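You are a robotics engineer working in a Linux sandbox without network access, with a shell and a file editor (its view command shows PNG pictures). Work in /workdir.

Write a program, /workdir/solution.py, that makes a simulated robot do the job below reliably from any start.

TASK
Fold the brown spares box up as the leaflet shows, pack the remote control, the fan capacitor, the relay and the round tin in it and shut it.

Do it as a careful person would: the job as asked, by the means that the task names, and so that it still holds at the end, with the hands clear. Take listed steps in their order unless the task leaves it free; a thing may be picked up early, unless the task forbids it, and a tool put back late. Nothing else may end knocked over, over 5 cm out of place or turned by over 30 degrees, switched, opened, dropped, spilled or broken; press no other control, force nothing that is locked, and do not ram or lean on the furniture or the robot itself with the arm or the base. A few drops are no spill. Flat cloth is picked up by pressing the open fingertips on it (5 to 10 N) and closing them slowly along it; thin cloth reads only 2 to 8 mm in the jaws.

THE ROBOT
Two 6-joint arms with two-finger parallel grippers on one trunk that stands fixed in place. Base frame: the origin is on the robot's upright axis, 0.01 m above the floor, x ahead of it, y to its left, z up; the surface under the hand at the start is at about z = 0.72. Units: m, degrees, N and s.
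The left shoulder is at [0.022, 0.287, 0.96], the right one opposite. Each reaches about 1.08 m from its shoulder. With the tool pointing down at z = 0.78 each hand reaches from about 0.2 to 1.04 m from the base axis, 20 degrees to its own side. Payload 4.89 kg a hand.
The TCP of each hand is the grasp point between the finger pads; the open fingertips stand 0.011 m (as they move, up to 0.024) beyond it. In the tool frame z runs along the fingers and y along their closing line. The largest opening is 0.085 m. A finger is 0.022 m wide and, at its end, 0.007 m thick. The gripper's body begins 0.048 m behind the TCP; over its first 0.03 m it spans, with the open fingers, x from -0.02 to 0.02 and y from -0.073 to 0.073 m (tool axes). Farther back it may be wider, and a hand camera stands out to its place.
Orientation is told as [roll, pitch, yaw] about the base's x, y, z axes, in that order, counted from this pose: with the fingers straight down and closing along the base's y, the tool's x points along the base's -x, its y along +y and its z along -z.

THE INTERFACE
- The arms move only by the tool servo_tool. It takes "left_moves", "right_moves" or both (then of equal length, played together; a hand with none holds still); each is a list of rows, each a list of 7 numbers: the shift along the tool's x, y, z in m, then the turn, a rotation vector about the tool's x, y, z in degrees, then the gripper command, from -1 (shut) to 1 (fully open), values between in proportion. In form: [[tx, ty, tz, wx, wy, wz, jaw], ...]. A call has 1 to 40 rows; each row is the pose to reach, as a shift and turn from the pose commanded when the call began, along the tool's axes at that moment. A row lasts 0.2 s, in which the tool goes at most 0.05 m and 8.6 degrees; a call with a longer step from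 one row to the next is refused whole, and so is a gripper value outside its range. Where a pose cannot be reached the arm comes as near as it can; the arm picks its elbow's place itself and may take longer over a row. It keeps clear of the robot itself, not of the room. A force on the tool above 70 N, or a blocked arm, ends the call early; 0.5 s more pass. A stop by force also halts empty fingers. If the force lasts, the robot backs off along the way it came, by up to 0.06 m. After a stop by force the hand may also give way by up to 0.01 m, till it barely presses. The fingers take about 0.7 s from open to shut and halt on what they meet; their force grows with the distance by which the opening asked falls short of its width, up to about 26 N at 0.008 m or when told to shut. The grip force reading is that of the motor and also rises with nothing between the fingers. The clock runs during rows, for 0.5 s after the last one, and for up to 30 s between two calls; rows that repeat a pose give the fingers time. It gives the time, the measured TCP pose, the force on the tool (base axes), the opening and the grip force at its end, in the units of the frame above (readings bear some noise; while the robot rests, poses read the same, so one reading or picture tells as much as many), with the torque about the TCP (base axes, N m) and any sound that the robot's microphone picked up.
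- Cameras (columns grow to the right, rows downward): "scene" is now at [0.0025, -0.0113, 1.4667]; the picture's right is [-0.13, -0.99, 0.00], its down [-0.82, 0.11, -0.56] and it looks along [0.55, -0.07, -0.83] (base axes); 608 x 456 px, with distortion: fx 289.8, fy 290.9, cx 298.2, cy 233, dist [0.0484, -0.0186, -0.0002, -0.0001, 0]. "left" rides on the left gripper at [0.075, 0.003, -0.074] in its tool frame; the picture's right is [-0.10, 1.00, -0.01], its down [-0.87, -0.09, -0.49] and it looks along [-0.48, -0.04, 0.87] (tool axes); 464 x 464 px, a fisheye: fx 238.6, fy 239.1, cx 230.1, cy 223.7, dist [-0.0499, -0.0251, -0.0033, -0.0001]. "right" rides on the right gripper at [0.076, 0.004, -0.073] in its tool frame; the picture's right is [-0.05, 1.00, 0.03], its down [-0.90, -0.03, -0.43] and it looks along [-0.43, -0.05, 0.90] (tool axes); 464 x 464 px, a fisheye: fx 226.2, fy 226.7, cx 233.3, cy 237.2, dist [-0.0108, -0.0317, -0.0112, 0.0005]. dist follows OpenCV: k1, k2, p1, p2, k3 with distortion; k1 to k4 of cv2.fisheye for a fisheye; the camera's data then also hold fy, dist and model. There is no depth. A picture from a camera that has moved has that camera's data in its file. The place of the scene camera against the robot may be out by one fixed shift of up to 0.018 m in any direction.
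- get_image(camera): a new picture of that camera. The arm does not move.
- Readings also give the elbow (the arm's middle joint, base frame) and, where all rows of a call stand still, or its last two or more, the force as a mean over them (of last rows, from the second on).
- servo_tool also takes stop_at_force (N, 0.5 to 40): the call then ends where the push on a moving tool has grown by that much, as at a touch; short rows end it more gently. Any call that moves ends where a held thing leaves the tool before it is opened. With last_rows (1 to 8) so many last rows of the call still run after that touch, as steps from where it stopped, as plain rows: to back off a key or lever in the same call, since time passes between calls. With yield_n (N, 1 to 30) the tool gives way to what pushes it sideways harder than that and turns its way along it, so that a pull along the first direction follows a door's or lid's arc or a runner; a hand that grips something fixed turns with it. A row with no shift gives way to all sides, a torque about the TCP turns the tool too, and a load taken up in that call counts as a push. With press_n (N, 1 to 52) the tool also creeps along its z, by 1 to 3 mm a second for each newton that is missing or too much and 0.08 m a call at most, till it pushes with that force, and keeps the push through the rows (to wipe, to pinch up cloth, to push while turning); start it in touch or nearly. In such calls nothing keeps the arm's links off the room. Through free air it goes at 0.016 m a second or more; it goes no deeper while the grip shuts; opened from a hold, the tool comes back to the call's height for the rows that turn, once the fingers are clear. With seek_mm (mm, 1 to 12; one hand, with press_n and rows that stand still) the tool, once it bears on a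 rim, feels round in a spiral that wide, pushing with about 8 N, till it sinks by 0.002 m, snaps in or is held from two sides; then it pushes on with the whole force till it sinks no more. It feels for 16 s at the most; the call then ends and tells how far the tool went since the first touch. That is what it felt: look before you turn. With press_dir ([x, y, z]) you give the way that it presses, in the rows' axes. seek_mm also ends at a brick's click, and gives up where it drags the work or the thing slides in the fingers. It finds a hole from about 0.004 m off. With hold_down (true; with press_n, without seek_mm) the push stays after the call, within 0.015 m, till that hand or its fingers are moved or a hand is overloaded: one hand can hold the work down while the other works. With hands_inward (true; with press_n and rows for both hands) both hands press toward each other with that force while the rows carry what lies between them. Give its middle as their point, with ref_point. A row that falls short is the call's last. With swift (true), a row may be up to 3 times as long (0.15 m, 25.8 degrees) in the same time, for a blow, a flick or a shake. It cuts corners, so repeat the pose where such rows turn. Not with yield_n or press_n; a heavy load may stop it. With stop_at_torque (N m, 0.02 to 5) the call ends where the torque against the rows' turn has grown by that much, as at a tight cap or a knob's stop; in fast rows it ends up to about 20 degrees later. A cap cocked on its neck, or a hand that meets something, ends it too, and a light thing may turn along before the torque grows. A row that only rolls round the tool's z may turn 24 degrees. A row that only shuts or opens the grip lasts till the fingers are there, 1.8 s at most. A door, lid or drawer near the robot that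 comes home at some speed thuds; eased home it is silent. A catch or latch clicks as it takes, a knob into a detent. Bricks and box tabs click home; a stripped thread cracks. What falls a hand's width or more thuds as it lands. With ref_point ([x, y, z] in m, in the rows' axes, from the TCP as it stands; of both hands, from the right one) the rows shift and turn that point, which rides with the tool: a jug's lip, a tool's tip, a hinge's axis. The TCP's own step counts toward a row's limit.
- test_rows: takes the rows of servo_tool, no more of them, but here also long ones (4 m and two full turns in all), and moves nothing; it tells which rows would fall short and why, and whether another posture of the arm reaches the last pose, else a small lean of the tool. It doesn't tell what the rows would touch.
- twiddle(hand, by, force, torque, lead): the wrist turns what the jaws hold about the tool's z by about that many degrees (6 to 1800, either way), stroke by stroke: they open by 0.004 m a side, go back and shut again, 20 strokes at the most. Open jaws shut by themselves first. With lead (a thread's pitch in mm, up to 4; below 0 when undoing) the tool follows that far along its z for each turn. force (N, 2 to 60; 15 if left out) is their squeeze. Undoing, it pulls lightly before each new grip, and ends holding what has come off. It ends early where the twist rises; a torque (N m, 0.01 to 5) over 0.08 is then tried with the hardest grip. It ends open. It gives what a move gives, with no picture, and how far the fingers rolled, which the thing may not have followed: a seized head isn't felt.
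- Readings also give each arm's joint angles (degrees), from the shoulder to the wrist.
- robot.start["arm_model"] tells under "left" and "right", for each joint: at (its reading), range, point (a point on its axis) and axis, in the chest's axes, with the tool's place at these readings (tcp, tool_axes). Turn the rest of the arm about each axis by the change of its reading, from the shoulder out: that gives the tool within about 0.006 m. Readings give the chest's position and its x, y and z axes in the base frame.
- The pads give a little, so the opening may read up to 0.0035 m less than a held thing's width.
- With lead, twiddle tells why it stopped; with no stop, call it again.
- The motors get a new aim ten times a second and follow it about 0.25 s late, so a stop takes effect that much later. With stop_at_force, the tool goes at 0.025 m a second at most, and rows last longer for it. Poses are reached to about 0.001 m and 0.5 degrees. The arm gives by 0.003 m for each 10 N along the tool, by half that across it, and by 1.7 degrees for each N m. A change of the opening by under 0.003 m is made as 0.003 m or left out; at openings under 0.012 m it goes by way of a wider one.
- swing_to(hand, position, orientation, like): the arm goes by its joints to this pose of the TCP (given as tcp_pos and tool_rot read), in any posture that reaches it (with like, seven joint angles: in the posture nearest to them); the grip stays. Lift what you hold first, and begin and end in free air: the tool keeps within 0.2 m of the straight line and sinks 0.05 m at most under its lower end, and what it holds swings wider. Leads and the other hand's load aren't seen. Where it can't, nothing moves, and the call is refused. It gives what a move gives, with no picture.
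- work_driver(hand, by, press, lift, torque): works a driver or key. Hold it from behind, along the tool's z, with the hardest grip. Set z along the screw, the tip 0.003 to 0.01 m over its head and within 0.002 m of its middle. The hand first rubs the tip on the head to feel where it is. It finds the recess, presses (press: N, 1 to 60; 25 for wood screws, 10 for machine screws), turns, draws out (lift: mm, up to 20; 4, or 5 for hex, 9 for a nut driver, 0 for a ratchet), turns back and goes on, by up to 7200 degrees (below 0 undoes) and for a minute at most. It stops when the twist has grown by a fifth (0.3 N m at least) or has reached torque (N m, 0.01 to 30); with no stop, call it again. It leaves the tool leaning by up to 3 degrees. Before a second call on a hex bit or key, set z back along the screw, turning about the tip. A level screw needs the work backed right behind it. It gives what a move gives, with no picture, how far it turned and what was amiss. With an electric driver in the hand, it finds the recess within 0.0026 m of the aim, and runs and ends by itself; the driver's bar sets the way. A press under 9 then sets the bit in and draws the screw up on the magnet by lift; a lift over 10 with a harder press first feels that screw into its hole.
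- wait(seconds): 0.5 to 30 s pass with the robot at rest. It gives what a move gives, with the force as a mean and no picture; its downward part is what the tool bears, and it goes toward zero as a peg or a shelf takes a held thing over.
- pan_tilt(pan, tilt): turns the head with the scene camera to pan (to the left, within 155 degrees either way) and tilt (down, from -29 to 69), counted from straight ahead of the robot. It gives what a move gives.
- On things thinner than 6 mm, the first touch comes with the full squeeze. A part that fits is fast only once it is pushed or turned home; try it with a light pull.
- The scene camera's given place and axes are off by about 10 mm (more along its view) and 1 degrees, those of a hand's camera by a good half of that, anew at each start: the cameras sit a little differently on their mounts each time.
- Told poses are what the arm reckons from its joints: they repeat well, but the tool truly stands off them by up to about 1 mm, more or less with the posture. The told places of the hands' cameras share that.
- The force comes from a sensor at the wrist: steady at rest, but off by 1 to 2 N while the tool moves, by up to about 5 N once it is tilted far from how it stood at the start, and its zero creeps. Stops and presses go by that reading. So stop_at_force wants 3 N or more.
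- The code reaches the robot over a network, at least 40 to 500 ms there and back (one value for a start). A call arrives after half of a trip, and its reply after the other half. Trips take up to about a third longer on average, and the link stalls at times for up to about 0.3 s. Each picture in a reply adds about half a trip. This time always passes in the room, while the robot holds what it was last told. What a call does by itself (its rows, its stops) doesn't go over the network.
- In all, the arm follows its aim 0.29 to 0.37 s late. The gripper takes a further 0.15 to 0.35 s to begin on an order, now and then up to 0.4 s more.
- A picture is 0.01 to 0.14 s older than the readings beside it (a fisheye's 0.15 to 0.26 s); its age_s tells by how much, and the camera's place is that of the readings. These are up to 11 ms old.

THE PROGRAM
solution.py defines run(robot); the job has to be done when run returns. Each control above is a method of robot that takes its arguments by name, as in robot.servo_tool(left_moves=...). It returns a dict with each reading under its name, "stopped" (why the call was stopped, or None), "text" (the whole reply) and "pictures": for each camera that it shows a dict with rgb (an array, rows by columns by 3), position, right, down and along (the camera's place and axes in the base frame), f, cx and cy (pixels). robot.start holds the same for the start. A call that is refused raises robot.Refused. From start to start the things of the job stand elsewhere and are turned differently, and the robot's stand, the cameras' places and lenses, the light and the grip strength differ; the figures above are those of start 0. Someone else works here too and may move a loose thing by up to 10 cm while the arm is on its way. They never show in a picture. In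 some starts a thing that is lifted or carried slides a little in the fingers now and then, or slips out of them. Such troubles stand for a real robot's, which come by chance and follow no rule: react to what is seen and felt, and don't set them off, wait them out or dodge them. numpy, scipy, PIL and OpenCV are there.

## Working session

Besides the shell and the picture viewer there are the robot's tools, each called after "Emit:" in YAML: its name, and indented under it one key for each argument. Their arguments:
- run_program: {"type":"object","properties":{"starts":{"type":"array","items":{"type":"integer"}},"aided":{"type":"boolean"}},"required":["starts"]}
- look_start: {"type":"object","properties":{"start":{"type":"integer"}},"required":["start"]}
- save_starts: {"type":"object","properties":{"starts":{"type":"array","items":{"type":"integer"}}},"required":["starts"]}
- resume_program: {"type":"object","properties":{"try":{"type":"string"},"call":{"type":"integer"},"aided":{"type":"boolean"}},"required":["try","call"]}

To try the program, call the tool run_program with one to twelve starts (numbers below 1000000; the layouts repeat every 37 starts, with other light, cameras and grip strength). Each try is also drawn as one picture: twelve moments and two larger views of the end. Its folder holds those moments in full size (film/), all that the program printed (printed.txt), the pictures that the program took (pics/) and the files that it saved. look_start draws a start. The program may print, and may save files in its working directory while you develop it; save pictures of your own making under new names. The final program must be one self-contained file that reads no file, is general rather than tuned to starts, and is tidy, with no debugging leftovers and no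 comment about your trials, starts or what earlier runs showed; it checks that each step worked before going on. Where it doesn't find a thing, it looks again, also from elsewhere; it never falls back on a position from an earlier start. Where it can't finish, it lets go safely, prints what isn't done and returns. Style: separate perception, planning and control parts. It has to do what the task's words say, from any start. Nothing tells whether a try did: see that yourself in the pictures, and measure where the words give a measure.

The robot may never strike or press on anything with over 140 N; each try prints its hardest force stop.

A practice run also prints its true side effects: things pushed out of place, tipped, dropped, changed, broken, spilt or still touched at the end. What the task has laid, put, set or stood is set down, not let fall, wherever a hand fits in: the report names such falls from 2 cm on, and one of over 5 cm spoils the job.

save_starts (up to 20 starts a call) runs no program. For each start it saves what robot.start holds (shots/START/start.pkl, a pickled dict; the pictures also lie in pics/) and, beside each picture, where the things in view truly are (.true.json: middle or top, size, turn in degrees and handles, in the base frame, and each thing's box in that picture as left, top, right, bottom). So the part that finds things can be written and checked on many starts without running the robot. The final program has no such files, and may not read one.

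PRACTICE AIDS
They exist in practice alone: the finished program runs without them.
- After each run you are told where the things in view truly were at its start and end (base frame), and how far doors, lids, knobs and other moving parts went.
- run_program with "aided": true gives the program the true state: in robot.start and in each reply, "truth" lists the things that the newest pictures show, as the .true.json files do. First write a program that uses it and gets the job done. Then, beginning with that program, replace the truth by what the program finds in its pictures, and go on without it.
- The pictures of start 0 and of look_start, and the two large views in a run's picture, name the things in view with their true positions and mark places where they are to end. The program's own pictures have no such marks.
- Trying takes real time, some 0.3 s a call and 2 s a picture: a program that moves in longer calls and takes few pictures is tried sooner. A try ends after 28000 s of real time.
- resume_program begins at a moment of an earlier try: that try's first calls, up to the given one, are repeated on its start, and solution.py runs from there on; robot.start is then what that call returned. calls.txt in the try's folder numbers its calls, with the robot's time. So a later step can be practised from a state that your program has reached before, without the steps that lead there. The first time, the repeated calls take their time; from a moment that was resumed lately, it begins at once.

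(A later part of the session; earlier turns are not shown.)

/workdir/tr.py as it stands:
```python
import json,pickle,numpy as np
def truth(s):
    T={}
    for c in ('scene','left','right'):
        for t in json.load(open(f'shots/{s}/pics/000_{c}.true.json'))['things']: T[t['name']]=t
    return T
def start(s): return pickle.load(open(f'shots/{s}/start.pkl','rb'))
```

```bash
cd /workdir && cat src/1_perception.py && cat t3.py
```

```text
# ======================================================================================
# Perception
# ======================================================================================

TABLE_GUESS = 725.0
CARD_WARMTH = 0.3


class View:
    """A picture and its camera; mount is a correction (shift, turn) in the camera's own axes."""

    def __init__(self, picture, robot_balls, mount=np.zeros(6)):
        self.picture, self.mount = picture, mount
        self.told = Frame(np.array(picture["position"]) * 1000,
                          np.column_stack([unit(np.array(picture[k])) for k in ("right", "down", "along")]))
        distances = np.linalg.norm(robot_balls[:, :3] - self.told.o, axis=1)
        self.robot_balls = robot_balls[distances > robot_balls[:, 3] + 25]
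        self.rgb = cv2.GaussianBlur(np.asarray(picture["rgb"], np.float32), (0, 0), 0.7) + 4
        self.focal = np.array([picture["f"], picture.get("fy", picture["f"])])
        self.centre = np.array([picture["cx"], picture["cy"]])
        self.dist = np.array(picture.get("dist", np.zeros(5)), float)
        self.fisheye = picture.get("model") == "fisheye"
        self.warmth = np.log((self.rgb[..., 0] + 8) / (self.rgb[..., 2] + 8))

    @property
    def camera(self):
        return self.told(Frame(self.mount[:3], turn(self.mount[3:], 1)))

    def project(self, points):
        x, y, z = np.moveaxis(self.camera.inverse()(points), -1, 0)
        k, off_axis = self.dist, np.hypot(x, y) + 1e-9
        if self.fisheye:
            angle = np.arctan2(off_axis, z)
            radius = np.where(angle < 1.15, angle * np.polyval([*k[::-1], 1], angle ** 2), 9)
        else:
            slope = off_axis / np.maximum(z, 1)
            radius = np.where(slope < 1.5, slope * np.polyval([k[4], k[1], k[0], 1], slope ** 2), 9)
        return self.centre + self.focal * np.stack([x, y], -1) * (radius / off_axis)[..., None]

    def rays(self, pixels):
        lens = cv2.fisheye if self.fisheye else cv2
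        flat = lens.undistortPoints(((pixels - self.centre) / self.focal)[:, None], np.eye(3), self.dist)[:, 0]
        return unit(np.c_[flat, np.ones(len(flat))]) @ self.camera.R.T

    def shows(self, pixels):
        inside = ((pixels > 4) & (pixels < np.array(self.rgb.shape[1::-1]) - 5)).all(-1)
        off_axis = np.linalg.norm((pixels - self.centre) / self.focal, axis=-1)
        return inside & (off_axis < (0.98 if self.fisheye else 2))

    def behind_robot(self, points):
        origin = self.camera.o
        balls, radii = self.robot_balls[:, :3] - origin, self.robot_balls[:, 3]
        along = np.clip(unit(points - origin) @ balls.T, 0, np.linalg.norm(points - origin, axis=-1)[..., None])
        closest = (balls ** 2).sum(1) - 2 * along * (unit(points - origin) @ balls.T) + along ** 2
        return (closest < (radii + 8) ** 2).any(-1)

    def plan_view(self, image, points):
        """An image's values at a grid of points, and where the picture shows them."""
        pixels = self.project(points)
        hidden = cv2.resize(self.behind_robot(points[::4, ::4]).astype(np.float32), points.shape[1::-1]) > 0
        return sample(image, pixels), self.shows(pixels) & ~hidden


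def sample(image, pixels):
    """An image's values at a two-dimensional array of pixels."""
    return cv2.remap(image, pixels.astype(np.float32), None, cv2.INTER_LINEAR)


def grid(x_range, y_range, z, cell):
    x, y = np.meshgrid(np.arange(*x_range, cell), np.arange(*y_range, cell))
    return np.stack([x, y, np.full(x.shape, z)], -1).astype(float)


def find_blank(view, table):
    """The best match of the flat blank anywhere on the table, with a score of up to one."""
    cell, half = 6.0, 60
    points = grid((-250, 1500), (-1100, 1400), table + CARD, cell)
    warmth, seen = view.plan_view(cv2.medianBlur(view.warmth, 3), points)
    bright = seen & (view.plan_view(view.rgb[..., 1], points)[0] > 70)
    if bright.sum() < 500:
        return 0.0, None
    card_level = np.sort(warmth[bright])[-min(900, bright.sum() // 4)]
    brown = np.clip((warmth - card_level) / CARD_WARMTH * 4 + 2, -1, 1)
    evidence = np.where(seen, np.where(bright, brown, -1), 0).astype(np.float32)
    best = (0.0, None)
    for yaw in range(-180, 180, 5):
        shape = np.zeros((2 * half + 1,) * 2, np.uint8)
        for panel in PANELS.values():
            cv2.fillConvexPoly(shape, np.int32(np.round(panel.outline @ turn(Z, yaw)[:2, :2].T / cell + half)), 1)
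        rim = cv2.dilate(shape, np.ones((9, 9))) - shape
        scores = cv2.matchTemplate(evidence, np.float32(shape / shape.sum() - rim / rim.sum()) / 2, cv2.TM_CCORR)
        _, score, _, (column, row) = cv2.minMaxLoc(scores)
        if score > best[0]:
            x, y, _ = points[row + half, column + half]
            best = (score, Box(x=x, y=y, z=table, yaw=yaw))
    return best


def edge_samples():
    """Rows (panel number, x, y, outward x, outward y) along all edges of the flat blank."""
    rows = []
    for number, (name, panel) in enumerate(PANELS.items()):
        for start, end, line in zip(panel.outline, np.roll(panel.outline, -1, 0), EDGE_LINES[name]):
            count = int(np.linalg.norm(end - start) / 7)
            rows += [(number, *(start + (end - start) * (i + 0.5) / count), *line[:2]) for i in range(count)]
    rows = np.array(rows)
    at_tabs = (rows[:, 2] < 1 - FRONT_END) & (abs(abs(rows[:, 1]) - 53) < 22)
    return rows[~at_tabs]


EDGES = edge_samples()


class Contour:
    """The points of the box model that make an edge in a view."""

    def __init__(self, box, view):
        self.view, self.panel = view, EDGES[:, 0].astype(int)
        outward = np.c_[EDGES[:, 3:], np.zeros(len(EDGES))]
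        origins, rotations = (part[self.panel] for part in box.panel_frames)
        self.flat = np.c_[EDGES[:, 1:3], np.full(len(EDGES), CARD / 2)]
        to_camera = np.einsum("ni,nij->nj", view.camera.o - origins, rotations) - self.flat
        within = view.project(self.points(box, -outward * CARD / 2))
        self.flat[:, 2] = CARD * (((to_camera * outward).sum(1) > 0) != (to_camera[:, 2] > 0))
        points = self.points(box)
        self.pixels = view.project(points)
        self.normals = unit(view.project(self.points(box, np.cross(outward, Z))) - self.pixels)[:, ::-1] * (1, -1)
        self.normals *= np.sign((self.normals * (self.pixels - within)).sum(1))[:, None]
        beyond = [box.depth(view.camera.o, view.rays(self.pixels + self.normals * gap)) for gap in (1, 4)]
        self.against_room = np.isinf(np.minimum(*beyond))
        stands_out = beyond[0] > np.linalg.norm(points - view.camera.o, axis=1) + 8
        self.keep(stands_out & view.shows(self.pixels) & ~view.behind_robot(points))

    def points(self, box, offsets=0.0):
        origins, rotations = box.panel_frames
        return origins[self.panel] + np.einsum("nij,nj->ni", rotations[self.panel], self.flat + offsets)

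    def keep(self, chosen):
        for name in ("panel", "flat", "pixels", "normals", "against_room"):
            setattr(self, name, getattr(self, name)[chosen])

    def profiles(self, image, offsets):
        return sample(image, self.pixels[:, None] + self.normals[:, None] * offsets[:, None])

    def snap(self, reach):
        """Moves the outer contour to where card gives way to something else, within reach pixels."""
        self.keep(self.against_room)
        self.count = len(self.pixels)
        if not self.count:
            return self
        offsets = np.arange(-reach - 3, reach + 3.1, 0.5)
        warmth, rgb = self.profiles(self.view.warmth, offsets), self.profiles(self.view.rgb, offsets)
        neutral = np.median(warmth[:, -3:])
        brown = rgb[..., 0] - np.exp(neutral) * rgb[..., 2]
        drop = np.maximum(brown[:, 5:-7] - brown[:, 7:-5], 0)
        level = neutral + CARD_WARMTH / 2
        likely = drop * (warmth[:, :-12] > level) * (warmth[:, 12:] < level)
        offsets = offsets[6:-6]
        peak = offsets[(likely / (1 + (offsets / reach) ** 2)).argmax(1)]
        weights = drop ** 2 * (abs(offsets - peak[:, None]) < 1.6) + 1e-9
        self.pixels = self.pixels + self.normals * (weights @ offsets / weights.sum(1))[:, None]
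        self.keep(likely.max(1) > 2)
        return self

    def errors(self, box):
        return ((self.view.project(self.points(box)) - self.pixels) * self.normals).sum(1)


def fit(box, views, spreads, mounts=(), reaches=(12, 6, 3, 3)):
    """Fits the box's outer contour to pictures.

    spreads names the values that may change, each with its likely error; mounts are camera
    corrections to fit in place. Gives the box and the share of the contour that each view confirms.
    """
    names = list(spreads)
    prior = np.array([box[name] for name in names] + [0.0] * 6 * len(mounts))
    scale = np.array(list(spreads.values()) + [6, 6, 6, 0.7, 0.7, 0.7] * len(mounts), float)
    values = np.concatenate([prior[:len(names)], *mounts])

    def unpack(values):
        for mount, fitted in zip(mounts, values[len(names):].reshape(-1, 6)):
            mount[:] = fitted
        return box.changed(**dict(zip(names, values)))

    def residuals(values):
        fitted = unpack(values)
        return np.concatenate([contour.errors(fitted) for contour in contours] + [(values - prior) / scale])

    for reach in reaches:
        contours = [Contour(unpack(values), view).snap(reach) for view in views]
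        values = least_squares(residuals, values, x_scale=scale, loss="cauchy", f_scale=reach / 4, max_nfev=12).x
    fitted = unpack(values)
    return fitted, [(abs(contour.errors(fitted)) < 1.2).sum() / max(contour.count, 25) for contour in contours]
import os,time,lib0,sys
from tr import *
exec(open('src/0_model.py').read()+open('src/1_perception.py').read())
np.set_printoptions(precision=2,suppress=True,linewidth=200)
def pose(r,h): return Pose(np.array(r[h+'_tcp_pos'])*1000,Rotation.from_euler('xyz',r[h+'_tool_rot'],degrees=True).as_matrix()@DOWN,85)
for s in sorted(map(int,os.listdir('shots'))):
    T=truth(s); o,R=lib0.boxpose({'truth':list(T.values())}); yaw=np.degrees(np.arctan2(R[1,0],R[0,0])); r=start(s)
    arms=[Arm(h,pose(r,h)) for h in HANDS]; balls=np.vstack([np.vstack([a.pads,a.body]) for a in arms]); out=f'{s} '; t=time.time(); C=[]
    assert all(abs(a.roll-r[h+'_joint angles'][6])<1 for a,h in zip(arms,HANDS)),(arms[0].roll,r['left_joint angles'])
    for c in ('left','scene'):
        v=View(r['pictures'][c],balls); sc,b=find_blank(v,725)
        if b: out+=f" {c} {sc:.2f} {np.hypot(b['x']-o[0],b['y']-o[1]):.0f} {b['yaw']-yaw:.0f}"
        if c=='left' and b:
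            v.mount=np.zeros(6); b,q=fit(b,[v],dict(x=20,y=20,z=20,yaw=5),[v.mount]); out+=f' q{q[0]:.2f}'
    print(out,end=' |' if s%2==0 else '\n')
print(time.time()-t)
```

```bash
cd /workdir && cat lib0.py && cat lib1.py && cat tr.py && cat L LL P
```

```text
import numpy as np, cv2, pickle
from scipy.spatial.transform import Rotation as Rot, Slerp
np.set_printoptions(precision=1,suppress=True,linewidth=200)
R0=np.diag([-1.,1,-1])
H=('left','right')
import time
T0=time.time()
def print(*a):
    open('log.txt','a').write(' '.join(str(x) for x in a)+'\n')
def rpy2R(r): return Rot.from_euler('xyz',r,degrees=True).as_matrix()@R0
def R2rpy(R): return Rot.from_matrix(R@R0.T).as_euler('xyz',degrees=True)
def rot(ax,deg): return Rot.from_euler(ax,deg,degrees=True).as_matrix()
def tiplen(w): return 11+np.sqrt(57.5**2-(w/2-5.5)**2)-44.0
PIV={'back wall':(0,71.5),'left side':(-96.5,0),'right side':(96.5,0),'front wall':(0,-71.5)}
SH={'left side':'LS','right side':'RS','left front ear':'LFE','right front ear':'RFE','front wall':'FW','wall top':'WT','inner wall':'IW','left back ear':'LBE','right back ear':'RBE','back wall':'BW','lid':'LID','left lid wing':'LW','right lid wing':'RW','lid flap':'FL'}
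def things(r):
    t=r['truth']
    if isinstance(t,dict): t=t.get('things',t)
    return {x['name']:x for x in t}
def boxpose(r):
    T=things(r); b=T['brown spares box']; A=[(0,0)];B=[b['centre'][:2]]
    for n,p in PIV.items():
        if 'brown spares box '+n in T: A.append(p);B.append(T['brown spares box '+n]['pivot'][:2])
    A=np.array(A,float);B=np.array(B)*1000
    a=A-A.mean(0);c=B-B.mean(0)
    yaw=np.degrees(np.arctan2((a[:,0]*c[:,1]-a[:,1]*c[:,0]).sum(),(a*c).sum())) if len(A)>2 else b['yaw']
    R=rot('z',yaw); o=np.r_[B.mean(0)-R[:2,:2]@A.mean(0),(b['foot_top_z'][0]+b['foot_top_z'][1]+b['centre'][2])/3*1000-1.5]
    return o,R
def O(yaw=0,lean=0,to=0):
    """hand yawed, then its wrist leaned toward direction 'to' (box frame)"""
    t=np.radians(to)
    return Rot.from_rotvec(np.radians(lean)*np.array([-np.sin(t),np.cos(t),0])).as_matrix()@rot('z',yaw)@R0
def W(p,R,w=0,at=(0,0,0)):
    """waypoint: the point 'at' (tool axes, from the middle of the tips) is at p"""
    return (np.array(p,float)-R@(np.array(at,float)+[0,0,tiplen(w)]),R,w)
class Arms:
    def __init__(s,robot,frame=None):
        s.r=robot; s.last=robot.start
        if 'left_tcp_pos' not in s.last: s.last=robot.wait(seconds=0.5)
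        s.o,s.R=frame or boxpose(s.last)
        s.cmd={h:s.meas(h) for h in H}
    def meas(s,h): return s.R.T@(np.array(s.last[h+'_tcp_pos'])*1000-s.o),s.R.T@rpy2R(s.last[h+'_tool_rot']),float(np.clip(s.last[h+'_grip_width']*1000,0,85))
    def tip(s,h):
        p,R,w=s.meas(h); return p+R[:,2]*tiplen(w)
    def F(s,h): return s.R.T@np.array(s.last[h+'_ft_force'])
    def go(s,left=None,right=None,v=40,w=8,hold=0,**kw):
        P={h:([p] if isinstance(p,tuple) else list(p)) for h,p in zip(H,(left,right)) if p is not None}
        n=max(len(p) for p in P.values())
        P={h:[s.cmd[h]]+p+[p[-1]]*(n-len(p)) for h,p in P.items()}
        D={h:[] for h in P}
        for i in range(n):
            rv={h:Rot.from_matrix(p[i][1].T@p[i+1][1]).as_rotvec() for h,p in P.items()}
            m=int(max(max(1,np.ceil(np.linalg.norm(p[i+1][0]-p[i][0])/v),np.ceil(np.degrees(np.linalg.norm(rv[h]))/w)) for h,p in P.items()))
            for h,p in P.items():
                for k in range(1,m+1):
                    f=k/m; D[h].append((p[i][0]*(1-f)+p[i+1][0]*f,p[i][1]@Rot.from_rotvec(rv[h]*f).as_matrix(),p[i+1][2]))
        for h in D: D[h]+=[D[h][-1]]*hold
        N=len(next(iter(D.values())))
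        for a in range(0,N,40):
            rows={}
            for h,d in D.items():
                p0,Ra,_=s.cmd[h]
                rows[h+'_moves']=[[float(x) for x in (*(Ra.T@(p-p0)/1000),*Rot.from_matrix(Ra.T@R).as_rotvec(degrees=True),np.clip(wd/42.5-1,-1,1))] for p,R,wd in d[a:a+40]]
            s.last=s.r.servo_tool(**rows,**kw)
            for h,d in D.items():
                s.cmd[h]=d[a:a+40][-1]
                if s.last['stopped'] or 'press_n' in kw or 'yield_n' in kw: s.cmd[h]=s.meas(h)[:2]+(s.cmd[h][2],)
            ex=[l for l in s.last['text'].split('\n') if not l.startswith(('left_','right_','chest','head','clock','left joints','right joints','stops so far'))]
            if ex: print('   !!',ex)
            if 'out of reach' in s.last['text'] or (s.last['stopped'] and 'stop_at_force' not in kw and 'held thing' not in s.last['text']): s.log('ABORT'); raise RuntimeError('abort')
            if 'now the measured' in s.last['text']: s.cmd={h:s.meas(h)[:2]+(s.cmd[h][2],) for h in H}
            if s.last['stopped']: break
        return s.last
    def ang(s,r=None):
        T=things(r or s.last)
        return ' '.join(f"{v}={T['brown spares box '+k]['now']:.1f}" for k,v in SH.items() if 'brown spares box '+k in T and abs(T['brown spares box '+k]['now'])>=0.2)
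    def log(s,tag='',hands=H):
        out=f"{tag} t={s.last['clock']:.0f}/{time.time()-T0:.0f} "
        for h in hands: out+=f"{h[0].upper()}{s.tip(h)} F{s.F(h)} "
        try:
            o,R=boxpose(s.last); d=s.R.T@(o-s.o); Rr=s.R.T@R
            out+=f"box{d} {np.degrees(np.arctan2(Rr[1,0],Rr[0,0])):.1f} tilt{things(s.last)['brown spares box']['tilt']} "
        except KeyError: pass
        print(out+s.ang())
    def pic(s,c):
        return s.r.get_image(camera=c)
HG={'LS':(None,(-96.5,0),(0,1)),'RS':(None,(96.5,0),(0,-1)),'FW':(None,(0,-71.5),(-1,0)),'BW':(None,(0,71.5),(1,0)),
'LFE':('LS',(0,-68.1),(-1,0)),'RFE':('RS',(0,-68.1),(-1,0)),'LBE':('LS',(0,68.1),(1,0)),'RBE':('RS',(0,68.1),(1,0)),
'WT':('FW',(0,-124.6),(-1,0)),'IW':('WT',(0,-131.3),(-1,0)),'LID':('BW',(0,124.6),(1,0)),
'LW':('LID',(-92,0),(0,1)),'RW':('LID',(92,0),(0,-1)),'FL':('LID',(0,257.9),(1,0))}
def frame(n,ang):
    if n is None: return np.zeros(3),np.eye(3)
    par,p,ax=HG[n]; o,R=frame(par,ang); p=np.r_[p,1.5]
    Q=Rot.from_rotvec(np.r_[ax,0]*np.radians(ang.get(n,0))).as_matrix()
    return o+R@(p-Q@p),R@Q
def pt(n,ang,q):
    o,R=frame(n,ang); return o+R@np.array(q,float)
def push(n,ang,q,Rh,w=0):
    o,R=frame(n,ang); d=Rh.T@R[:,2]
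    return W(o+R@np.array(q,float),Rh,w,at=(11*np.clip(d[0]*4,-1,1),(6+w/2)*np.clip(d[1]*4,-1,1),0))
def up(wp,dz,dx=0,dy=0): return (wp[0]+[dx,dy,dz],wp[1],wp[2])
def now(A):
    T=things(A.last); return {v:T['brown spares box '+k]['now'] for k,v in SH.items() if 'brown spares box '+k in T}
def rebase(A):
    o,R=boxpose(A.last); o[2]=A.o[2]
    A.cmd={h:(R.T@(A.R@p+A.o-o),R.T@A.R@Q,w) for h,(p,Q,w) in A.cmd.items()}; A.o,A.R=o,R
def mv(A,h,p,**k): return A.go(**{h:p},**k)
def mir(P,sx=1,sy=1): return np.array(P,float)[::int(sx*sy)]*[sx,sy]
def rect(x,y0,y1): return np.array([[-x,y0],[x,y0],[x,y1],[-x,y1]],float)
EAR=[(98.9,68.1),(148.7,68.1),(148.7,108),(138.7,127),(98.9,127)]
WING=[(92,130),(110,134),(120,143),(130,160),(136.5,182),(136.5,232),(92,251)]
SIDE=[(96.5,-68.1),(149.7,-68.1),(149.7,68.1),(96.5,68.1)]
POLY={None:rect(96.5,-71.5,71.5),'RS':mir(SIDE),'LS':mir(SIDE,-1),'RBE':mir(EAR),'LBE':mir(EAR,-1),'RFE':mir(EAR,1,-1),'LFE':mir(EAR,-1,-1),
'FW':rect(98,-124.6,-71.5),'WT':rect(94,-131.3,-124.6),'IW':rect(94,-183,-131.3),'BW':rect(98,71.5,124.6),'LID':rect(92,124.6,257.9),'RW':mir(WING),'LW':mir(WING,-1),
'FL':mir([(-86.5,257.9),(86.5,257.9),(74.5,302),(-74.5,302)])}
def outside(n,xy):
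    P=POLY[n]; E=np.roll(P,-1,0)-P; N=np.c_[E[:,1],-E[:,0]]/np.linalg.norm(E,axis=1)[:,None]
    return (xy@N.T-(P*N).sum(1)).max(-1)
def seg(a,b,r,n): return np.c_[np.linspace(a,b,n),np.full(n,r)]
def balls(w):
    t=tiplen(w); ze=t-44.5; y=w/2; f=1-w/85; S=[]
    for x in (-1,1):
        for yy in (y+0.5,y+6): S.append(seg((x*10.5,yy,t-.5),(x*10.5,yy,t-37),.5,14))
        S.append(seg((x*13.5,y+7.7,ze),(x*13.5,13.2,-77.5),6,7))
        S.append(seg((x*7,y+25.7,ze-6.5),(x*7,62-7*f,-87+24*f),6.5,6))
    S=np.vstack(S)
    return np.vstack([S,S*[1,-1,1,1],seg((0,0,-100),(0,0,-270),40,7),seg((81,-8,-84),(81,8,-84),24,2),[(55,0,-105,18)]])
def touch(n,ang,q,Rh,w=0,side=-1):
    """hand just touching panel n (outer face: side=-1), tip over the panel's point q"""
    o,R=frame(n,ang); B=balls(w); B=B[B[:,3]<1]; P=(B[:,:3]-[0,0,tiplen(w)])@(R.T@Rh).T+[q[0],q[1],0]
    m=outside(n,P[:,:2])<B[:,3]
    z=1.5+side*(1.5+(B[m,3]-side*P[m,2]).max())
    return W(o+R@np.array([q[0],q[1],z]),Rh,w)
def ik(h,p,R):
    s=1 if h=='left' else -1; B=np.array([60,s*420,960.]); z=R[:,2]; C=p-242*z; d=C-B
    rho=np.hypot(d[0],d[1]); hd=np.arctan2(d[1],d[0])+s*np.arcsin(min(1,134/rho))
    u=np.array([np.cos(hd),np.sin(hd),0]); n=-s*np.array([-u[1],u[0],0]); a=s*np.cross(n,z); a/=np.linalg.norm(a)
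    W2=C-100*a; W1=W2-134*n; r,zz=(W1-B)@u,(W1-B)[2]; D=np.hypot(r,zz)
    el=np.arctan2(zz,r)+np.arccos(np.clip((425**2+D*D-392**2)/(850*D),-1,1))
    E=B+425*(np.cos(el)*u+[0,0,np.sin(el)])
    q4=np.degrees(np.arccos(np.clip((D*D-425**2-392**2)/(2*425*392),-1,1))); q2=90-np.degrees(el)
    q=[-s*np.degrees(hd),q2,0,q4,q2+q4+np.degrees(np.arctan2(a[2],a@u)),np.degrees(np.arccos(n@z)),s*np.degrees(np.arctan2(np.cross(a,R[:,0])@z,-a@R[:,0]))]
    S=np.vstack([seg(W2-25*a,C,42,4),seg(W1-20*n,W2,42,5),seg(W1+7*n,E+7*n,42,10),seg(E,E+150*n,62,3),seg(E+138*n,B+138*n,58,8)])
    return 817-D,np.array(q),S
def body(A,h,wp):
    p,R,w=wp; m,q,S=ik(h,A.o+A.R@p,A.R@R); B=balls(w)
    return m,q,np.vstack([np.c_[B[:,:3]@R.T+p,B[:,3]],np.c_[(S[:,:3]-A.o)@A.R,S[:,3]]])
def gap(S,T): return (np.linalg.norm(S[:,None,:3]-T[None,:,:3],axis=2)-S[:,None,3]-T[None,:,3]).min()
def pgap(S,ang):
    out={}
    for n in POLY:
        o,R=frame(n,ang); P=(S[:,:3]-o)@R
        out[n]=(np.hypot(np.maximum(outside(n,P[:,:2]),0),P[:,2]-1.5)-1.5-S[:,3]).min()
    return out
def chk(A,l=None,r=None,ang=None):
    b=[body(A,h,wp or A.cmd[h]) for h,wp in zip(H,(l,r))]
    s=f'reach {b[0][0]:.0f} {b[1][0]:.0f} q7 {b[0][1][6]:.0f} {b[1][1][6]:.0f} gap {gap(b[0][2],b[1][2]):.0f}'
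    if ang is not None:
        for h,x in zip(H,b): s+=' '+h[0]+':'+','.join(f'{k}{v:.0f}' for k,v in pgap(x[2],ang).items() if v<6)
    return s
def glide(A,h,a,b,n=12):
    s=1 if h=='left' else -1
    q7=lambda p,R:ik(h,A.o+A.R@p,A.R@R)[1][6]
    q0,q1=q7(*a[:2]),q7(*b[:2]); rv=Rot.align_vectors([b[1][:,2]],[a[1][:,2]])[0].as_rotvec(); out=[]
    for f in np.arange(1,n+1)/n:
        p=a[0]*(1-f)+b[0]*f; R=Rot.from_rotvec(rv*f).as_matrix()@a[1]
        out.append((p,R@rot('z',-s*(q0*(1-f)+q1*f-q7(p,R))),b[2]))
    return out
def hop(A,left=None,right=None,z=110):
    P={}
    for h,b in zip(H,(left,right)):
        if b is None: continue
        a=A.cmd[h]; a1=up(a,max(0,z-a[0][2])); b1=up(b,max(0,z-b[0][2]))
        P[h]=[a1]+glide(A,h,a1,b1)+[b]
    g=min(gap(*[body(A,h,P[h][i] if h in P else A.cmd[h])[2] for h in H]) for i in range(14))
    print('  hop gap %.0f'%g,chk(A,left,right,now(A)))
    A.go(**P)
def hold(A,h,xy,Rh,other=None,z=110):
    b=touch(None,{},xy,Rh,side=1); o=H[1-H.index(h)]
    hop(A,**{h:up(b,5),o:other},z=z)
    mv(A,h,up(b,-10),v=2,hold=1); A.log('hold')
def wait(A,t): A.last=A.r.wait(seconds=t)
def lift(A,h,hinge,d,L,Rh,stages=((0,7,26),(4,6,60))):
    d=np.r_[d,0.]; hinge=np.r_[hinge,0.]; at=(-11*np.sign(Rh[:,0]@d),0,0); ez=np.array([0,0,1.]); z0=-1.5
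    g=lambda r,z:W(hinge+d*r+ez*z,Rh,at=at)
    hop(A,**{h:g(L+7,4)})
    for off,pre,top in stages:
        a0=np.arcsin(off/L); r=L-pre
        mv(A,h,[g(L+3,z0),g(r,z0)],v=1.5,hold=1); A.log('edge')
        arc=[g(r*np.cos(a),z0+r*(np.sin(a)-np.sin(a0))) for a in np.arange(a0,np.radians(top),3.5/L)[1:]]
        mv(A,h,arc,hold=1); A.log('arc')
        if top!=stages[-1][2]: mv(A,h,[g(L+6,r*np.sin(np.radians(top))-5),g(L+6,3)],v=8); A.log('rel')
    return g
def sweep(A,h,n,ang,q,Rh,a,t=0,back=50):
    f=lambda x:touch(n,{**ang,n:x},q,Rh)
    print('  sweep',chk(A,**{h[0]:f(a[-1])},ang={**ang,n:a[-1]}))
    mv(A,h,[f(x) for x in a],v=10,hold=1); A.log('to%d'%a[-1])
    if t: wait(A,t)
    if back: mv(A,h,[f(x) for x in np.arange(a[-1]-10,back-1,-10)],v=15,hold=1); A.log('rel')
def side(A,h,sg,y,Rh):
    n='LS' if sg<0 else 'RS'
    lift(A,h,(sg*96.5,y),(sg,0),53,Rh)
    sweep(A,h,n,{},(sg*138,y),Rh,range(80,141,10),6,70)
def sync(A,h): A.cmd[h]=A.meas(h)[:2]+(A.cmd[h][2],)
def look(A,c): A.pic(c); wait(A,.5)
def rollpose(fw,b,lam,yaw=180,d=35,x=0,slack=0):
    ang={'FW':fw,'WT':min(b,90),'IW':max(0,b-90)}; o,R=frame('IW',ang); P=o+R@[x,-131.3-d,0]; n=-R[:,2]
    ey=np.array([0,np.cos(np.radians(lam)),np.sin(np.radians(lam))]); T=P+n*max(0,-7*n@ey)
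    w=58 if b<80 else (T[1]+73)/ey[1]+slack
    return W(T-ey*w/2,O(yaw,lam,-90),w)
def about(wp,c,ax,deg):
    Q=Rot.from_rotvec(np.array(ax,float)*np.radians(deg)).as_matrix(); c=np.array(c,float)
    return (c+Q@(wp[0]-c),Q@wp[1],wp[2])
def jaw(wp,w): return (wp[0],wp[1],w)
def inframe(n,ang,wp):
    o,R=frame(n,ang); return (o+R@wp[0],R@wp[1],wp[2])
import json,pickle,numpy as np
def truth(s):
    T={}
    for c in ('scene','left','right'):
        for t in json.load(open(f'shots/{s}/pics/000_{c}.true.json'))['things']: T[t['name']]=t
    return T
def start(s): return pickle.load(open(f'shots/{s}/start.pkl','rb'))
#!/bin/bash
d=$(ls -d runs/* | sort -V | tail -${1:-1} | head -1); echo $d; cat $(find $d -name log.txt) | cut -c1-${2:-330}
#!/bin/bash
./L 1 400 | sed -E 's/ (LS|RS|RFE|LFE|FW|WT|IW|LBE|RBE)=(8[789]|9[01])\.[0-9]//g'
#!/bin/bash
d=$(ls -d runs/* | sort -V | tail -1); python3 mont.py v/a.png ${1:-4} ${2:-0.8} $d/pics/*.png
```

```bash
cd /workdir && ls runs | tr '\n' ' '; for n in 021 025 027 031 033 034 036 038 043 044 046 047; do d=$(ls -d runs/${n}_*); echo "=== $d"; awk '/^def run\(/{p=1} p' $d/solution.py; done
```

```text
003_start19 004_start26 005_start26 006_start26 007_start26 008_start26 009_start26 010_start26 011_start26 012_start6 013_start6 014_start6 015_start6 016_start6 018_start6 019_start6 020_start6 021_start6 022_start6 023_start6 024_start6 025_start6 026_start6 027_start6 028_start6 029_start6 030_start6 031_start6 032_start6 033_start6 034_start6 035_start6 036_start6 037_start6 038_start6 039_start6 040_start6 041_start117 041_start43 041_start80 042_start6 043_start6 044_start6 045_start6 046_start6 047_start6 048_start6 049_start18 === runs/021_start6
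def run(robot):
    A=Arms(robot); A.log('start')
    side(A,'left',1,20,O(0,10,180)); rebase(A)
    mv(A,'right',up(A.cmd['right'],60))
    hold(A,'left',(0,45),O(-30,25,150),W((130,-110,90),O(-90,25,-90))); rebase(A)
    A.pic('right'); wait(A,.5)
    for n,sx in (('RFE',1),('LFE',-1)):
        Rh=O(-90,25,-90); ang={'LS':81,'RS':81}; q=(sx*122,-110)
        hop(A,right=touch(n,{**ang,n:-15},q,Rh))
        sweep(A,'right',n,ang,q,Rh,range(0,91,10),0,0)
        sweep(A,'right',n,ang,q,Rh,range(100,141,10),6,60)
    mv(A,'right',up(A.cmd['right'],80)); A.pic('right')
=== runs/025_start6
def run(robot):
    A=Arms(robot); A.log('start'); h='right'
    hop(A,right=W((0,-200,70),O(-90,2,90))); sync(A,h); look(A,h); rebase(A)
    at=(11,0,0)
    def g(r,a,lean=-2,dz=-1.5): return W((0,-71.5-r*np.cos(np.radians(a)),dz+r*np.sin(np.radians(a))),O(-90,lean,-90),at=at)
    r=108
    mv(A,h,g(116,0,dz=3)); mv(A,h,[g(114,0),g(r,0)],v=1.5,hold=1); A.log('edge',(h,))
    mv(A,h,[g(r,a) for a in range(2,33,2)],hold=1); A.log('arc',(h,))
    mv(A,h,[g(r,10),g(116,0,dz=8),g(116,0,dz=3)],v=10);  A.log('rel',(h,)); mv(A,h,[g(114,0),g(r,0)],v=1.5,hold=1); A.log('edge',(h,))
    mv(A,h,[g(r,2),g(r,4)]+[g(r-(a-4)*.4,a,(a-4)*4.5) for a in range(5,15)],w=5,hold=1); A.log('scoop',(h,))
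    mv(A,h,[g(96,22,45)],v=3,hold=1); A.log('in',(h,))
    mv(A,h,[g(88,30,45)],v=3,hold=1); A.log('in',(h,))
    mv(A,h,[g(86,a,45) for a in range(35,66,5)],hold=1); A.log('arc',(h,))
    mv(A,h,[g(65,70,45),g(45,75,45),W((0,-73,40),O(-90,45,-90),at=at)],v=6,hold=1); A.log('up',(h,))
    mv(A,h,[W((0,-71,40),O(-90,45,-90),at=at)],v=6,hold=1); A.log('up',(h,)); A.pic(h)
    wait(A,6)
    mv(A,h,g(70,30,45),v=8,hold=1); A.log('rel',(h,))
    mv(A,h,g(140,25,45)); A.log('rel',(h,));A.pic(h);A.pic('left')
=== runs/027_start6
def run(robot):
    A=Arms(robot); A.log('start'); h='right'
    hop(A,right=up(rollpose(45,0,45),0,0,-60)); sync(A,h); look(A,h); rebase(A)
    mv(A,h,[rollpose(a,0,60-a/3) for a in range(45,91,5)],hold=1); A.log('up',(h,))
    for b0 in (0,30,60):
        mv(A,h,[rollpose(90,b0+k,30,slack=4) for k in (10,20,30)],hold=1); A.log('b%d'%(b0+30),(h,))
    A.pic(h)
    for b0 in range(90,180,15):
        lam=lambda b:np.interp(b,(110,170),(30,0))
        L=[rollpose(90,b0+k,lam(b0+k)) for k in (5,10,15)]; print(chk(A,r=L[-1]))
        mv(A,h,L,hold=2); A.log('b%d w%.1f/%.1f f%.1f'%(b0+15,A.meas(h)[2],L[-1][2],A.last[h+'_finger_force']),(h,))
    p,R,w=A.cmd[h]; mv(A,h,(p,R,0),hold=3); A.log('squeeze w%.1f'%A.meas(h)[2],(h,)); A.pic(h)
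    mv(A,h,(p,R,30),hold=3); A.log('open',(h,))
    mv(A,h,up(A.cmd[h],90)); A.log('out',(h,)); A.pic(h)
=== runs/031_start6
def run(robot):
    A=Arms(robot); h='right'; lg=lambda t:A.log(t+' w%.1f f%.1f'%(A.meas(h)[2],A.last[h+'_finger_force'])); lg('start')
    f=lambda w,z=20,y=-73:W((0,y+max(w,9.7)/2,z),O(180),w)
    mv(A,h,[f(w) for w in (20,15,10,0)],v=2,hold=1); lg('sq')
    Rh=O(-90,35,180); g=lambda z:up(touch(None,{},(-65,-65),Rh,side=1),z-3)
    mv(A,'left',up(A.cmd['left'],30)); sync(A,'left')
    hop(A,left=g(66),z=90)
    mv(A,'left',g(39),v=2,hold=1); lg('dn')
    for w in (10,13,16):
        mv(A,h,W((0,-68.2,20),O(180),w),v=2,hold=1); lg('loosen')
    A.pic(h)
    mv(A,'left',g(90)); lg('up')
    p,R,w=A.cmd[h]
    mv(A,h,(p,R,30),hold=1); lg('open')
    mv(A,h,up(A.cmd[h],90)); lg('out'); A.pic(h)
=== runs/033_start6
def run(robot):
    A=Arms(robot); h='right'; lg=lambda t:A.log(t+' w%.1f f%.1f'%(A.meas(h)[2],A.last[h+'_finger_force'])); lg('start')
    p,R,_=W((0,-68.2,14),O(180),9)
    mv(A,h,(p,R,14),v=3,hold=1); lg('loosen')
    for i in range(3):
        mv(A,h,(p,R,0),v=2,hold=1); lg('sq')
        mv(A,h,(p,R,14),v=2,hold=1); lg('loosen')
    mv(A,'left',up(A.cmd['left'],50),v=5); lg('up')
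    mv(A,h,(p,R,30),hold=1); lg('open')
    mv(A,h,up(A.cmd[h],90)); lg('out'); A.pic(h)
=== runs/034_start6
def run(robot):
    A=Arms(robot); h='right'; A.log('start')
    hop(A,left=W((-150,150,120),O(-90,10,180)))
    p,R,_=W((0,-68.2,16),O(180),9)
    mv(A,h,(p,R,0),v=2,hold=1)
    L=[(rot('z',a)@p,rot('z',a)@R,0) for a in range(5,46,5)]; print(chk(A,r=L[-1]))
    mv(A,h,L,hold=1); A.log('turned')
    mv(A,h,L[-1][:2]+(25,)); mv(A,h,up(A.cmd[h],80)); look(A,h); rebase(A)
    hold(A,h,(0,5),O(-100,35,-100)); rebase(A); h='left'
    for n,sx in (('RBE',1),('LBE',-1)):
        Rh=O(-90,15,100); ang={'LS':89.2,'RS':89.2}; q=(sx*126,110)
        hop(A,left=touch(n,{**ang,n:-15},q,Rh))
        sweep(A,h,n,ang,q,Rh,range(0,91,10),0,0)
        sweep(A,h,n,ang,q,Rh,range(95,156,10),4,65)
    Rh=O(-15,2,0); d=rot('z',-15)@[1,0,0]; 
    g=lambda e,a,dz=0:W(pt('BW',{'BW':a},np.array([-84,280,1.5])+d*e)+[0,0,dz-3],Rh,at=(-11,0,0))
    hop(A,left=g(-8,0,60)); look(A,h); rebase(A)
    mv(A,h,g(-8,0,6)); mv(A,h,[g(-3,0),g(2.5,0)],v=1.5,hold=1); A.log('edge')
    mv(A,h,[g(2.5,a,-a/2) for a in range(1,11)],hold=1); A.log('a10')
    mv(A,h,[g(2.5,a,-5) for a in range(12,25,2)],hold=1); A.log('a24')
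    mv(A,h,[g(2.5,a,-5) for a in range(26,45,2)],hold=1); A.log('a44'); A.pic(h)
    mv(A,h,g(-20,44)); A.log('rel'); A.pic(h)
=== runs/036_start6
def run(robot):
    A=Arms(robot); A.o[2]=723; A.cmd={h:A.meas(h) for h in H}; h='left'; A.log('start')
    G=jaw(A.cmd['right'],0); A.cmd['right']=G
    mv(A,'right',up(G,-8),v=2,hold=1); A.log('press')
    for n,sx in (('RBE',1),('LBE',-1)):
        Rh=O(-90,15,100); ang={'LS':89.2,'RS':89.2}; q=(sx*126,110)
        hop(A,left=touch(n,{**ang,n:-15},q,Rh))
        sweep(A,h,n,ang,q,Rh,range(0,41,10),0,0)
        sweep(A,h,n,ang,q,Rh,range(45,156,10),3,65)
    Rh=O(180,55,180); g=lambda x,a,dz=0:W(pt('BW',{'BW':a},(x,272,0))+[0,0,dz],Rh,at=(11,0,0))
    hop(A,left=g(-130,0,110),z=130); look(A,h)
    A.go(right=[G,about(G,(0,-73,0),(1,0,0),8)],left=g(-130,0,110),w=2,hold=1); A.log('tilt')
    mv(A,h,g(-115,0,21)); mv(A,h,g(-66,0,21),v=10,hold=1); A.log('under')
    A.go(right=[G,up(G,-8)],w=2,v=3,hold=1); A.log('level')
    f=lambda a:touch('FL',{'BW':a},(-58,272),Rh)
    for a0 in (10,40,70):
        mv(A,h,[f(a) for a in range(a0,a0+30,4)],v=15,hold=1); A.log('a%d'%(a0+28))
    wait(A,5)
    mv(A,h,[f(a) for a in range(95,39,-5)],v=20,hold=1); A.log('rel')
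    mv(A,h,up(A.cmd[h],0,-100)); A.log('away'); A.pic(h); A.pic('scene')
=== runs/038_start6
def run(robot):
    A=Arms(robot); A.o[2]=723; A.cmd={h:A.meas(h) for h in H}; h='left'; A.log('start')
    G=jaw(A.cmd['right'],0); A.cmd['right']=up(G,-2)
    Rh=O(-160,52,165); f=lambda a:touch('FL',{'BW':a},(-66,276),Rh); print(chk(A,f(0)),chk(A,f(95)))
    hop(A,left=up(f(0),100,-60),z=130); look(A,h)
    A.go(right=[G,about(G,(0,-73,0),(1,0,0),8)],w=2,hold=1); A.log('tilt')
    mv(A,h,up(f(0),40,-40)); mv(A,h,up(f(0),40),v=10,hold=1); A.log('under')
    A.go(right=[G,up(G,-14)],w=2,v=3,hold=1); A.log('level')
    for a0 in (10,40,70):
        mv(A,h,[f(a) for a in range(a0+4,a0+30,4)],v=15,hold=1); A.log('a%d'%(a0+28))
    wait(A,5)
    mv(A,h,[f(a) for a in range(95,39,-5)],v=20,hold=1); A.log('rel')
    mv(A,h,up(A.cmd[h],0,-100)); A.log('away'); A.pic(h); A.pic('scene')
=== runs/043_start6
def run(robot):
    A=Arms(robot); A.o[2]=723; A.cmd={h:A.meas(h) for h in H}; h='left'; A.log('start')
    lg=lambda t:A.log(t+' w%.1f f%.1f'%(A.meas(h)[2],A.last[h+'_finger_force']))
    A.cmd['right']=jaw(A.cmd['right'],0)
    A.go(right=A.cmd['right'],hold=4,press_n=20,hold_down=True); lg('hold')
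    ang={'BW':42.5}; Rl=O(0,90,90)
    def fold(n,sx,al,a0,a1,t,a2):
        def f(a,k,w):
            R=rot('z',-sx*al)@Rl
            return inframe(n,{**ang,n:a},W(np.array((sx*123,124.6+93,1.5))-R[:,2]*k,R,w))
        hop(A,left=f(a0,60,30),z=220); lg('at')
        mv(A,h,[f(a0,0,30),f(a0,0,12)]); mv(A,h,jaw(A.cmd[h],0)); lg('pinch')
        mv(A,h,[f(a,0,0) for a in np.linspace(a0,a1,int((a1-a0)/6)+1)],hold=1); lg('max'); A.pic(h); wait(A,t)
        mv(A,h,[f(a,0,0) for a in np.linspace(a1,a2,int((a1-a2)/7)+1)],hold=1); lg('back')
        mv(A,h,jaw(A.cmd[h],25))
        mv(A,h,f(a2,60,25),hold=1); lg('off')
    fold('LW',-1,0,0,110,.5,60)
    fold('LW',-1,60,60,151,5,88)
    Rf=rot('z',45)@Rl
    f=lambda a,k,w:inframe('FL',{**ang,'FL':a},W(np.array((-30,257.9+28,1.5))-Rf[:,2]*k,Rf,w))
    hop(A,left=f(0,60,30),z=240); look(A,h); lg('at')
    mv(A,h,[f(0,0,30),f(0,0,12)]); mv(A,h,jaw(A.cmd[h],0)); lg('pinch')
    mv(A,h,[f(a,0,0) for a in range(0,121,6)],hold=1); lg('max'); wait(A,3)
    mv(A,h,[f(a,0,0) for a in range(120,67,-6)],hold=1); lg('back')
    mv(A,h,jaw(A.cmd[h],25))
    mv(A,h,f(70,60,25),hold=1); lg('off'); A.pic(h); A.pic('scene')
=== runs/044_start6
def run(robot):
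    A=Arms(robot); A.o[2]=723; A.cmd={h:A.meas(h) for h in H}; h='left'; A.log('start')
    lg=lambda t:A.log(t+' w%.1f f%.1f'%(A.meas(h)[2],A.last[h+'_finger_force']))
    A.cmd['right']=jaw(A.cmd['right'],0)
    ang={'BW':42}; Rl=O(0,90,90)
    g=lambda a,gap,b=6:inframe('LID',ang,W((0,257.9-a,(gap+3+b)/2-b),Rl,gap+3+b))
    hop(A,left=g(-50,28),z=230); lg('at')
    mv(A,h,[g(-22,27),g(-10,32),g(5,34)],v=5,hold=1); lg('a5')
    mv(A,h,[g(20,30,3),g(30,22,0)],v=5,hold=1); lg('a34')
    mv(A,h,[g(34,16,0),g(34,3,0)],v=3,hold=1); mv(A,h,jaw(g(34,3,0),0)); lg('sq')
    wait(A,8); A.pic(h)
    mv(A,h,[g(34,36),g(-10,50)],v=10,hold=1); lg('open'); mv(A,h,g(-50,50),v=10,hold=1); lg('done'); A.pic(h); wait(A,.5)
    mv(A,'right',jaw(A.cmd['right'],25)); hop(A,right=W((0,-85,35),O(-90,48,-90),70,at=(11,0,0)),z=120); mv(A,'right',W((0,-74,35),O(-90,48,-90),70,at=(11,0,0)),v=5); look(A,'right')
    def f(b,l): return touch('LID',{'BW':b,'LID':l},(0,124.6+118),O(0,np.interp(b+l,(42,180),(65,20)),90))
    mv(A,h,up(f(30,0),30,30)); mv(A,h,f(34,0))
    mv(A,h,[f(b,0) for b in range(36,91,4)],v=15,hold=1); lg('b90')
    for l0 in (0,20,40,60):
        mv(A,h,[f(90,l0+k) for k in (4,8,12,16,20)],v=10,hold=1); lg('l%d'%(l0+20))
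    A.pic('right')
    mv(A,h,[f(90,l) for l in (83,86,88,90,91)],v=5,hold=2); lg('l91')
    mv(A,h,up(A.cmd[h],100),v=10); wait(A,3); lg('off'); A.pic('right')
=== runs/046_start6
def run(robot):
    A=Arms(robot); A.o[2]=723; A.cmd={h:A.meas(h) for h in H}; h='left'; A.log('start')
    lg=lambda t:A.log(t+' w%.1f f%.1f'%(A.meas(h)[2],A.last[h+'_finger_force']))
    A.cmd['right']=jaw(A.cmd['right'],0)
    ang={'BW':42}; Rl=O(0,90,90)
    for sx in (-1,1):
        def g(a,z,b=6,k=0):
            R=rot('z',-sx*np.interp(a,(-25,35),(5,34)))@Rl
            return inframe('LID',ang,W((sx*(92-a),124.6+96+k,(z+1.5+b)/2-b),R,z+1.5+b,at=(11*sx,0,0)))
        hop(A,left=g(-30,30,k=40),z=230); lg('at')
        mv(A,h,g(-30,30)); mv(A,h,[g(-20,30),g(-9,34),g(0,35),g(12,33,4)],v=5,hold=1); lg('a12')
        mv(A,h,[g(22,27,2),g(29,20,0)],v=5,hold=1); lg('a30')
        mv(A,h,[g(34,15,0)],v=5,hold=2); lg('sq'); print(chk(A,ang={'BW':42,'FL':68}))
        wait(A,4)
        mv(A,h,[g(30,40,3),g(-20,42,4)],v=10,hold=1); lg('open'); mv(A,h,g(-20,42,4,40),v=10,hold=1); lg('done')
    mv(A,'right',jaw(A.cmd['right'],25)); hop(A,right=W((0,-85,45),O(-90,48,-90),70,at=(11,0,0)),z=120); mv(A,'right',W((0,-73.5,45),O(-90,48,-90),70,at=(11,0,0)),v=5); look(A,'right')
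    def f(b,l): return touch('LID',{'BW':b,'LID':l},(0,124.6+118),O(0,np.interp(b+l,(42,180),(65,30)),90))
    hop(A,left=up(f(30,0),30,30),z=240); mv(A,h,f(34,0))
    mv(A,h,[f(b,0) for b in range(36,91,4)],v=15,hold=1); lg('b90')
    for l0 in (0,20,30,40,50):
        mv(A,h,[f(90,l0+k) for k in (5,10)],v=10,hold=1,stop_at_force=8); lg('l%d'%(l0+10))
        if A.last['stopped']: break
    A.pic('right')
=== runs/047_start6
def run(robot):
    A=Arms(robot); A.o[2]=723; A.cmd={h:A.meas(h) for h in H}; h='left'; A.log('start'); lg=A.log
    def f(b,l,s,lean,gap=0):
        w=np.interp(b,(55,90),(20,80)); return W(pt('LID',{'BW':b,'LID':l},(0,124.6+s,-gap)),O(0,lean,90),w,at=(0,-w/2-(7 if lean<180-b-l else 0),0))
    def v(l,s=72):
        U=pt('LID',{'BW':90,'LID':l},(0,124.6+s,0)); lean=np.degrees(np.arccos((74-U[1])/80))
        return W(U,O(0,lean,90),80,at=(0,-40,0))
    hop(A,left=f(42,0,115,78,20),z=200); lg('at')
    mv(A,h,[f(b,(b-42)*.3,115-(b-42)*.7,78-(b-42)*.16) for b in range(42,91,4)],v=15,hold=1); lg('b90')
    mv(A,h,[f(90,l,np.interp(l,(15,40),(81,72)),np.interp(l,(15,65),(70,32))) for l in range(20,61,5)]+[v(67)],v=10,hold=1); lg('l67')
    Rr=O(-90,45,-90); r=lambda l,a,d:W(pt('FL',{'BW':90,'LID':l,'FL':a},(0,257.9+d,0)),Rr,70,at=(11,0,0))
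    mv(A,'right',[up(A.cmd['right'],0,0,-30),r(67,35,29)]); look(A,'right'); lg('r')
    mv(A,'right',[r(67,a,28) for a in range(50,111,5)],v=5,hold=1); lg('in')
    A.go(left=[v(l) for l in (69,71,73,75)],right=[r(69,109,26),r(71,108,23),r(73,106,20),r(75,104,17)],v=2,hold=1); lg('l75'); A.pic('right')
    mv(A,'right',[up(A.cmd['right'],0,0,-30),W((0,-90,45),Rr,70,at=(11,0,0))],v=10,hold=1); lg('back')
    mv(A,h,[v(l,70) for l in (78,81,84,87)],v=3,hold=1); lg('l87')
    mv(A,h,[v(l,70) for l in (88,89,90,91,92)],v=1,hold=2); lg('l92')
    mv(A,h,up(A.cmd[h],100,0,30),v=10); wait(A,3); lg('off'); A.pic('right')
```

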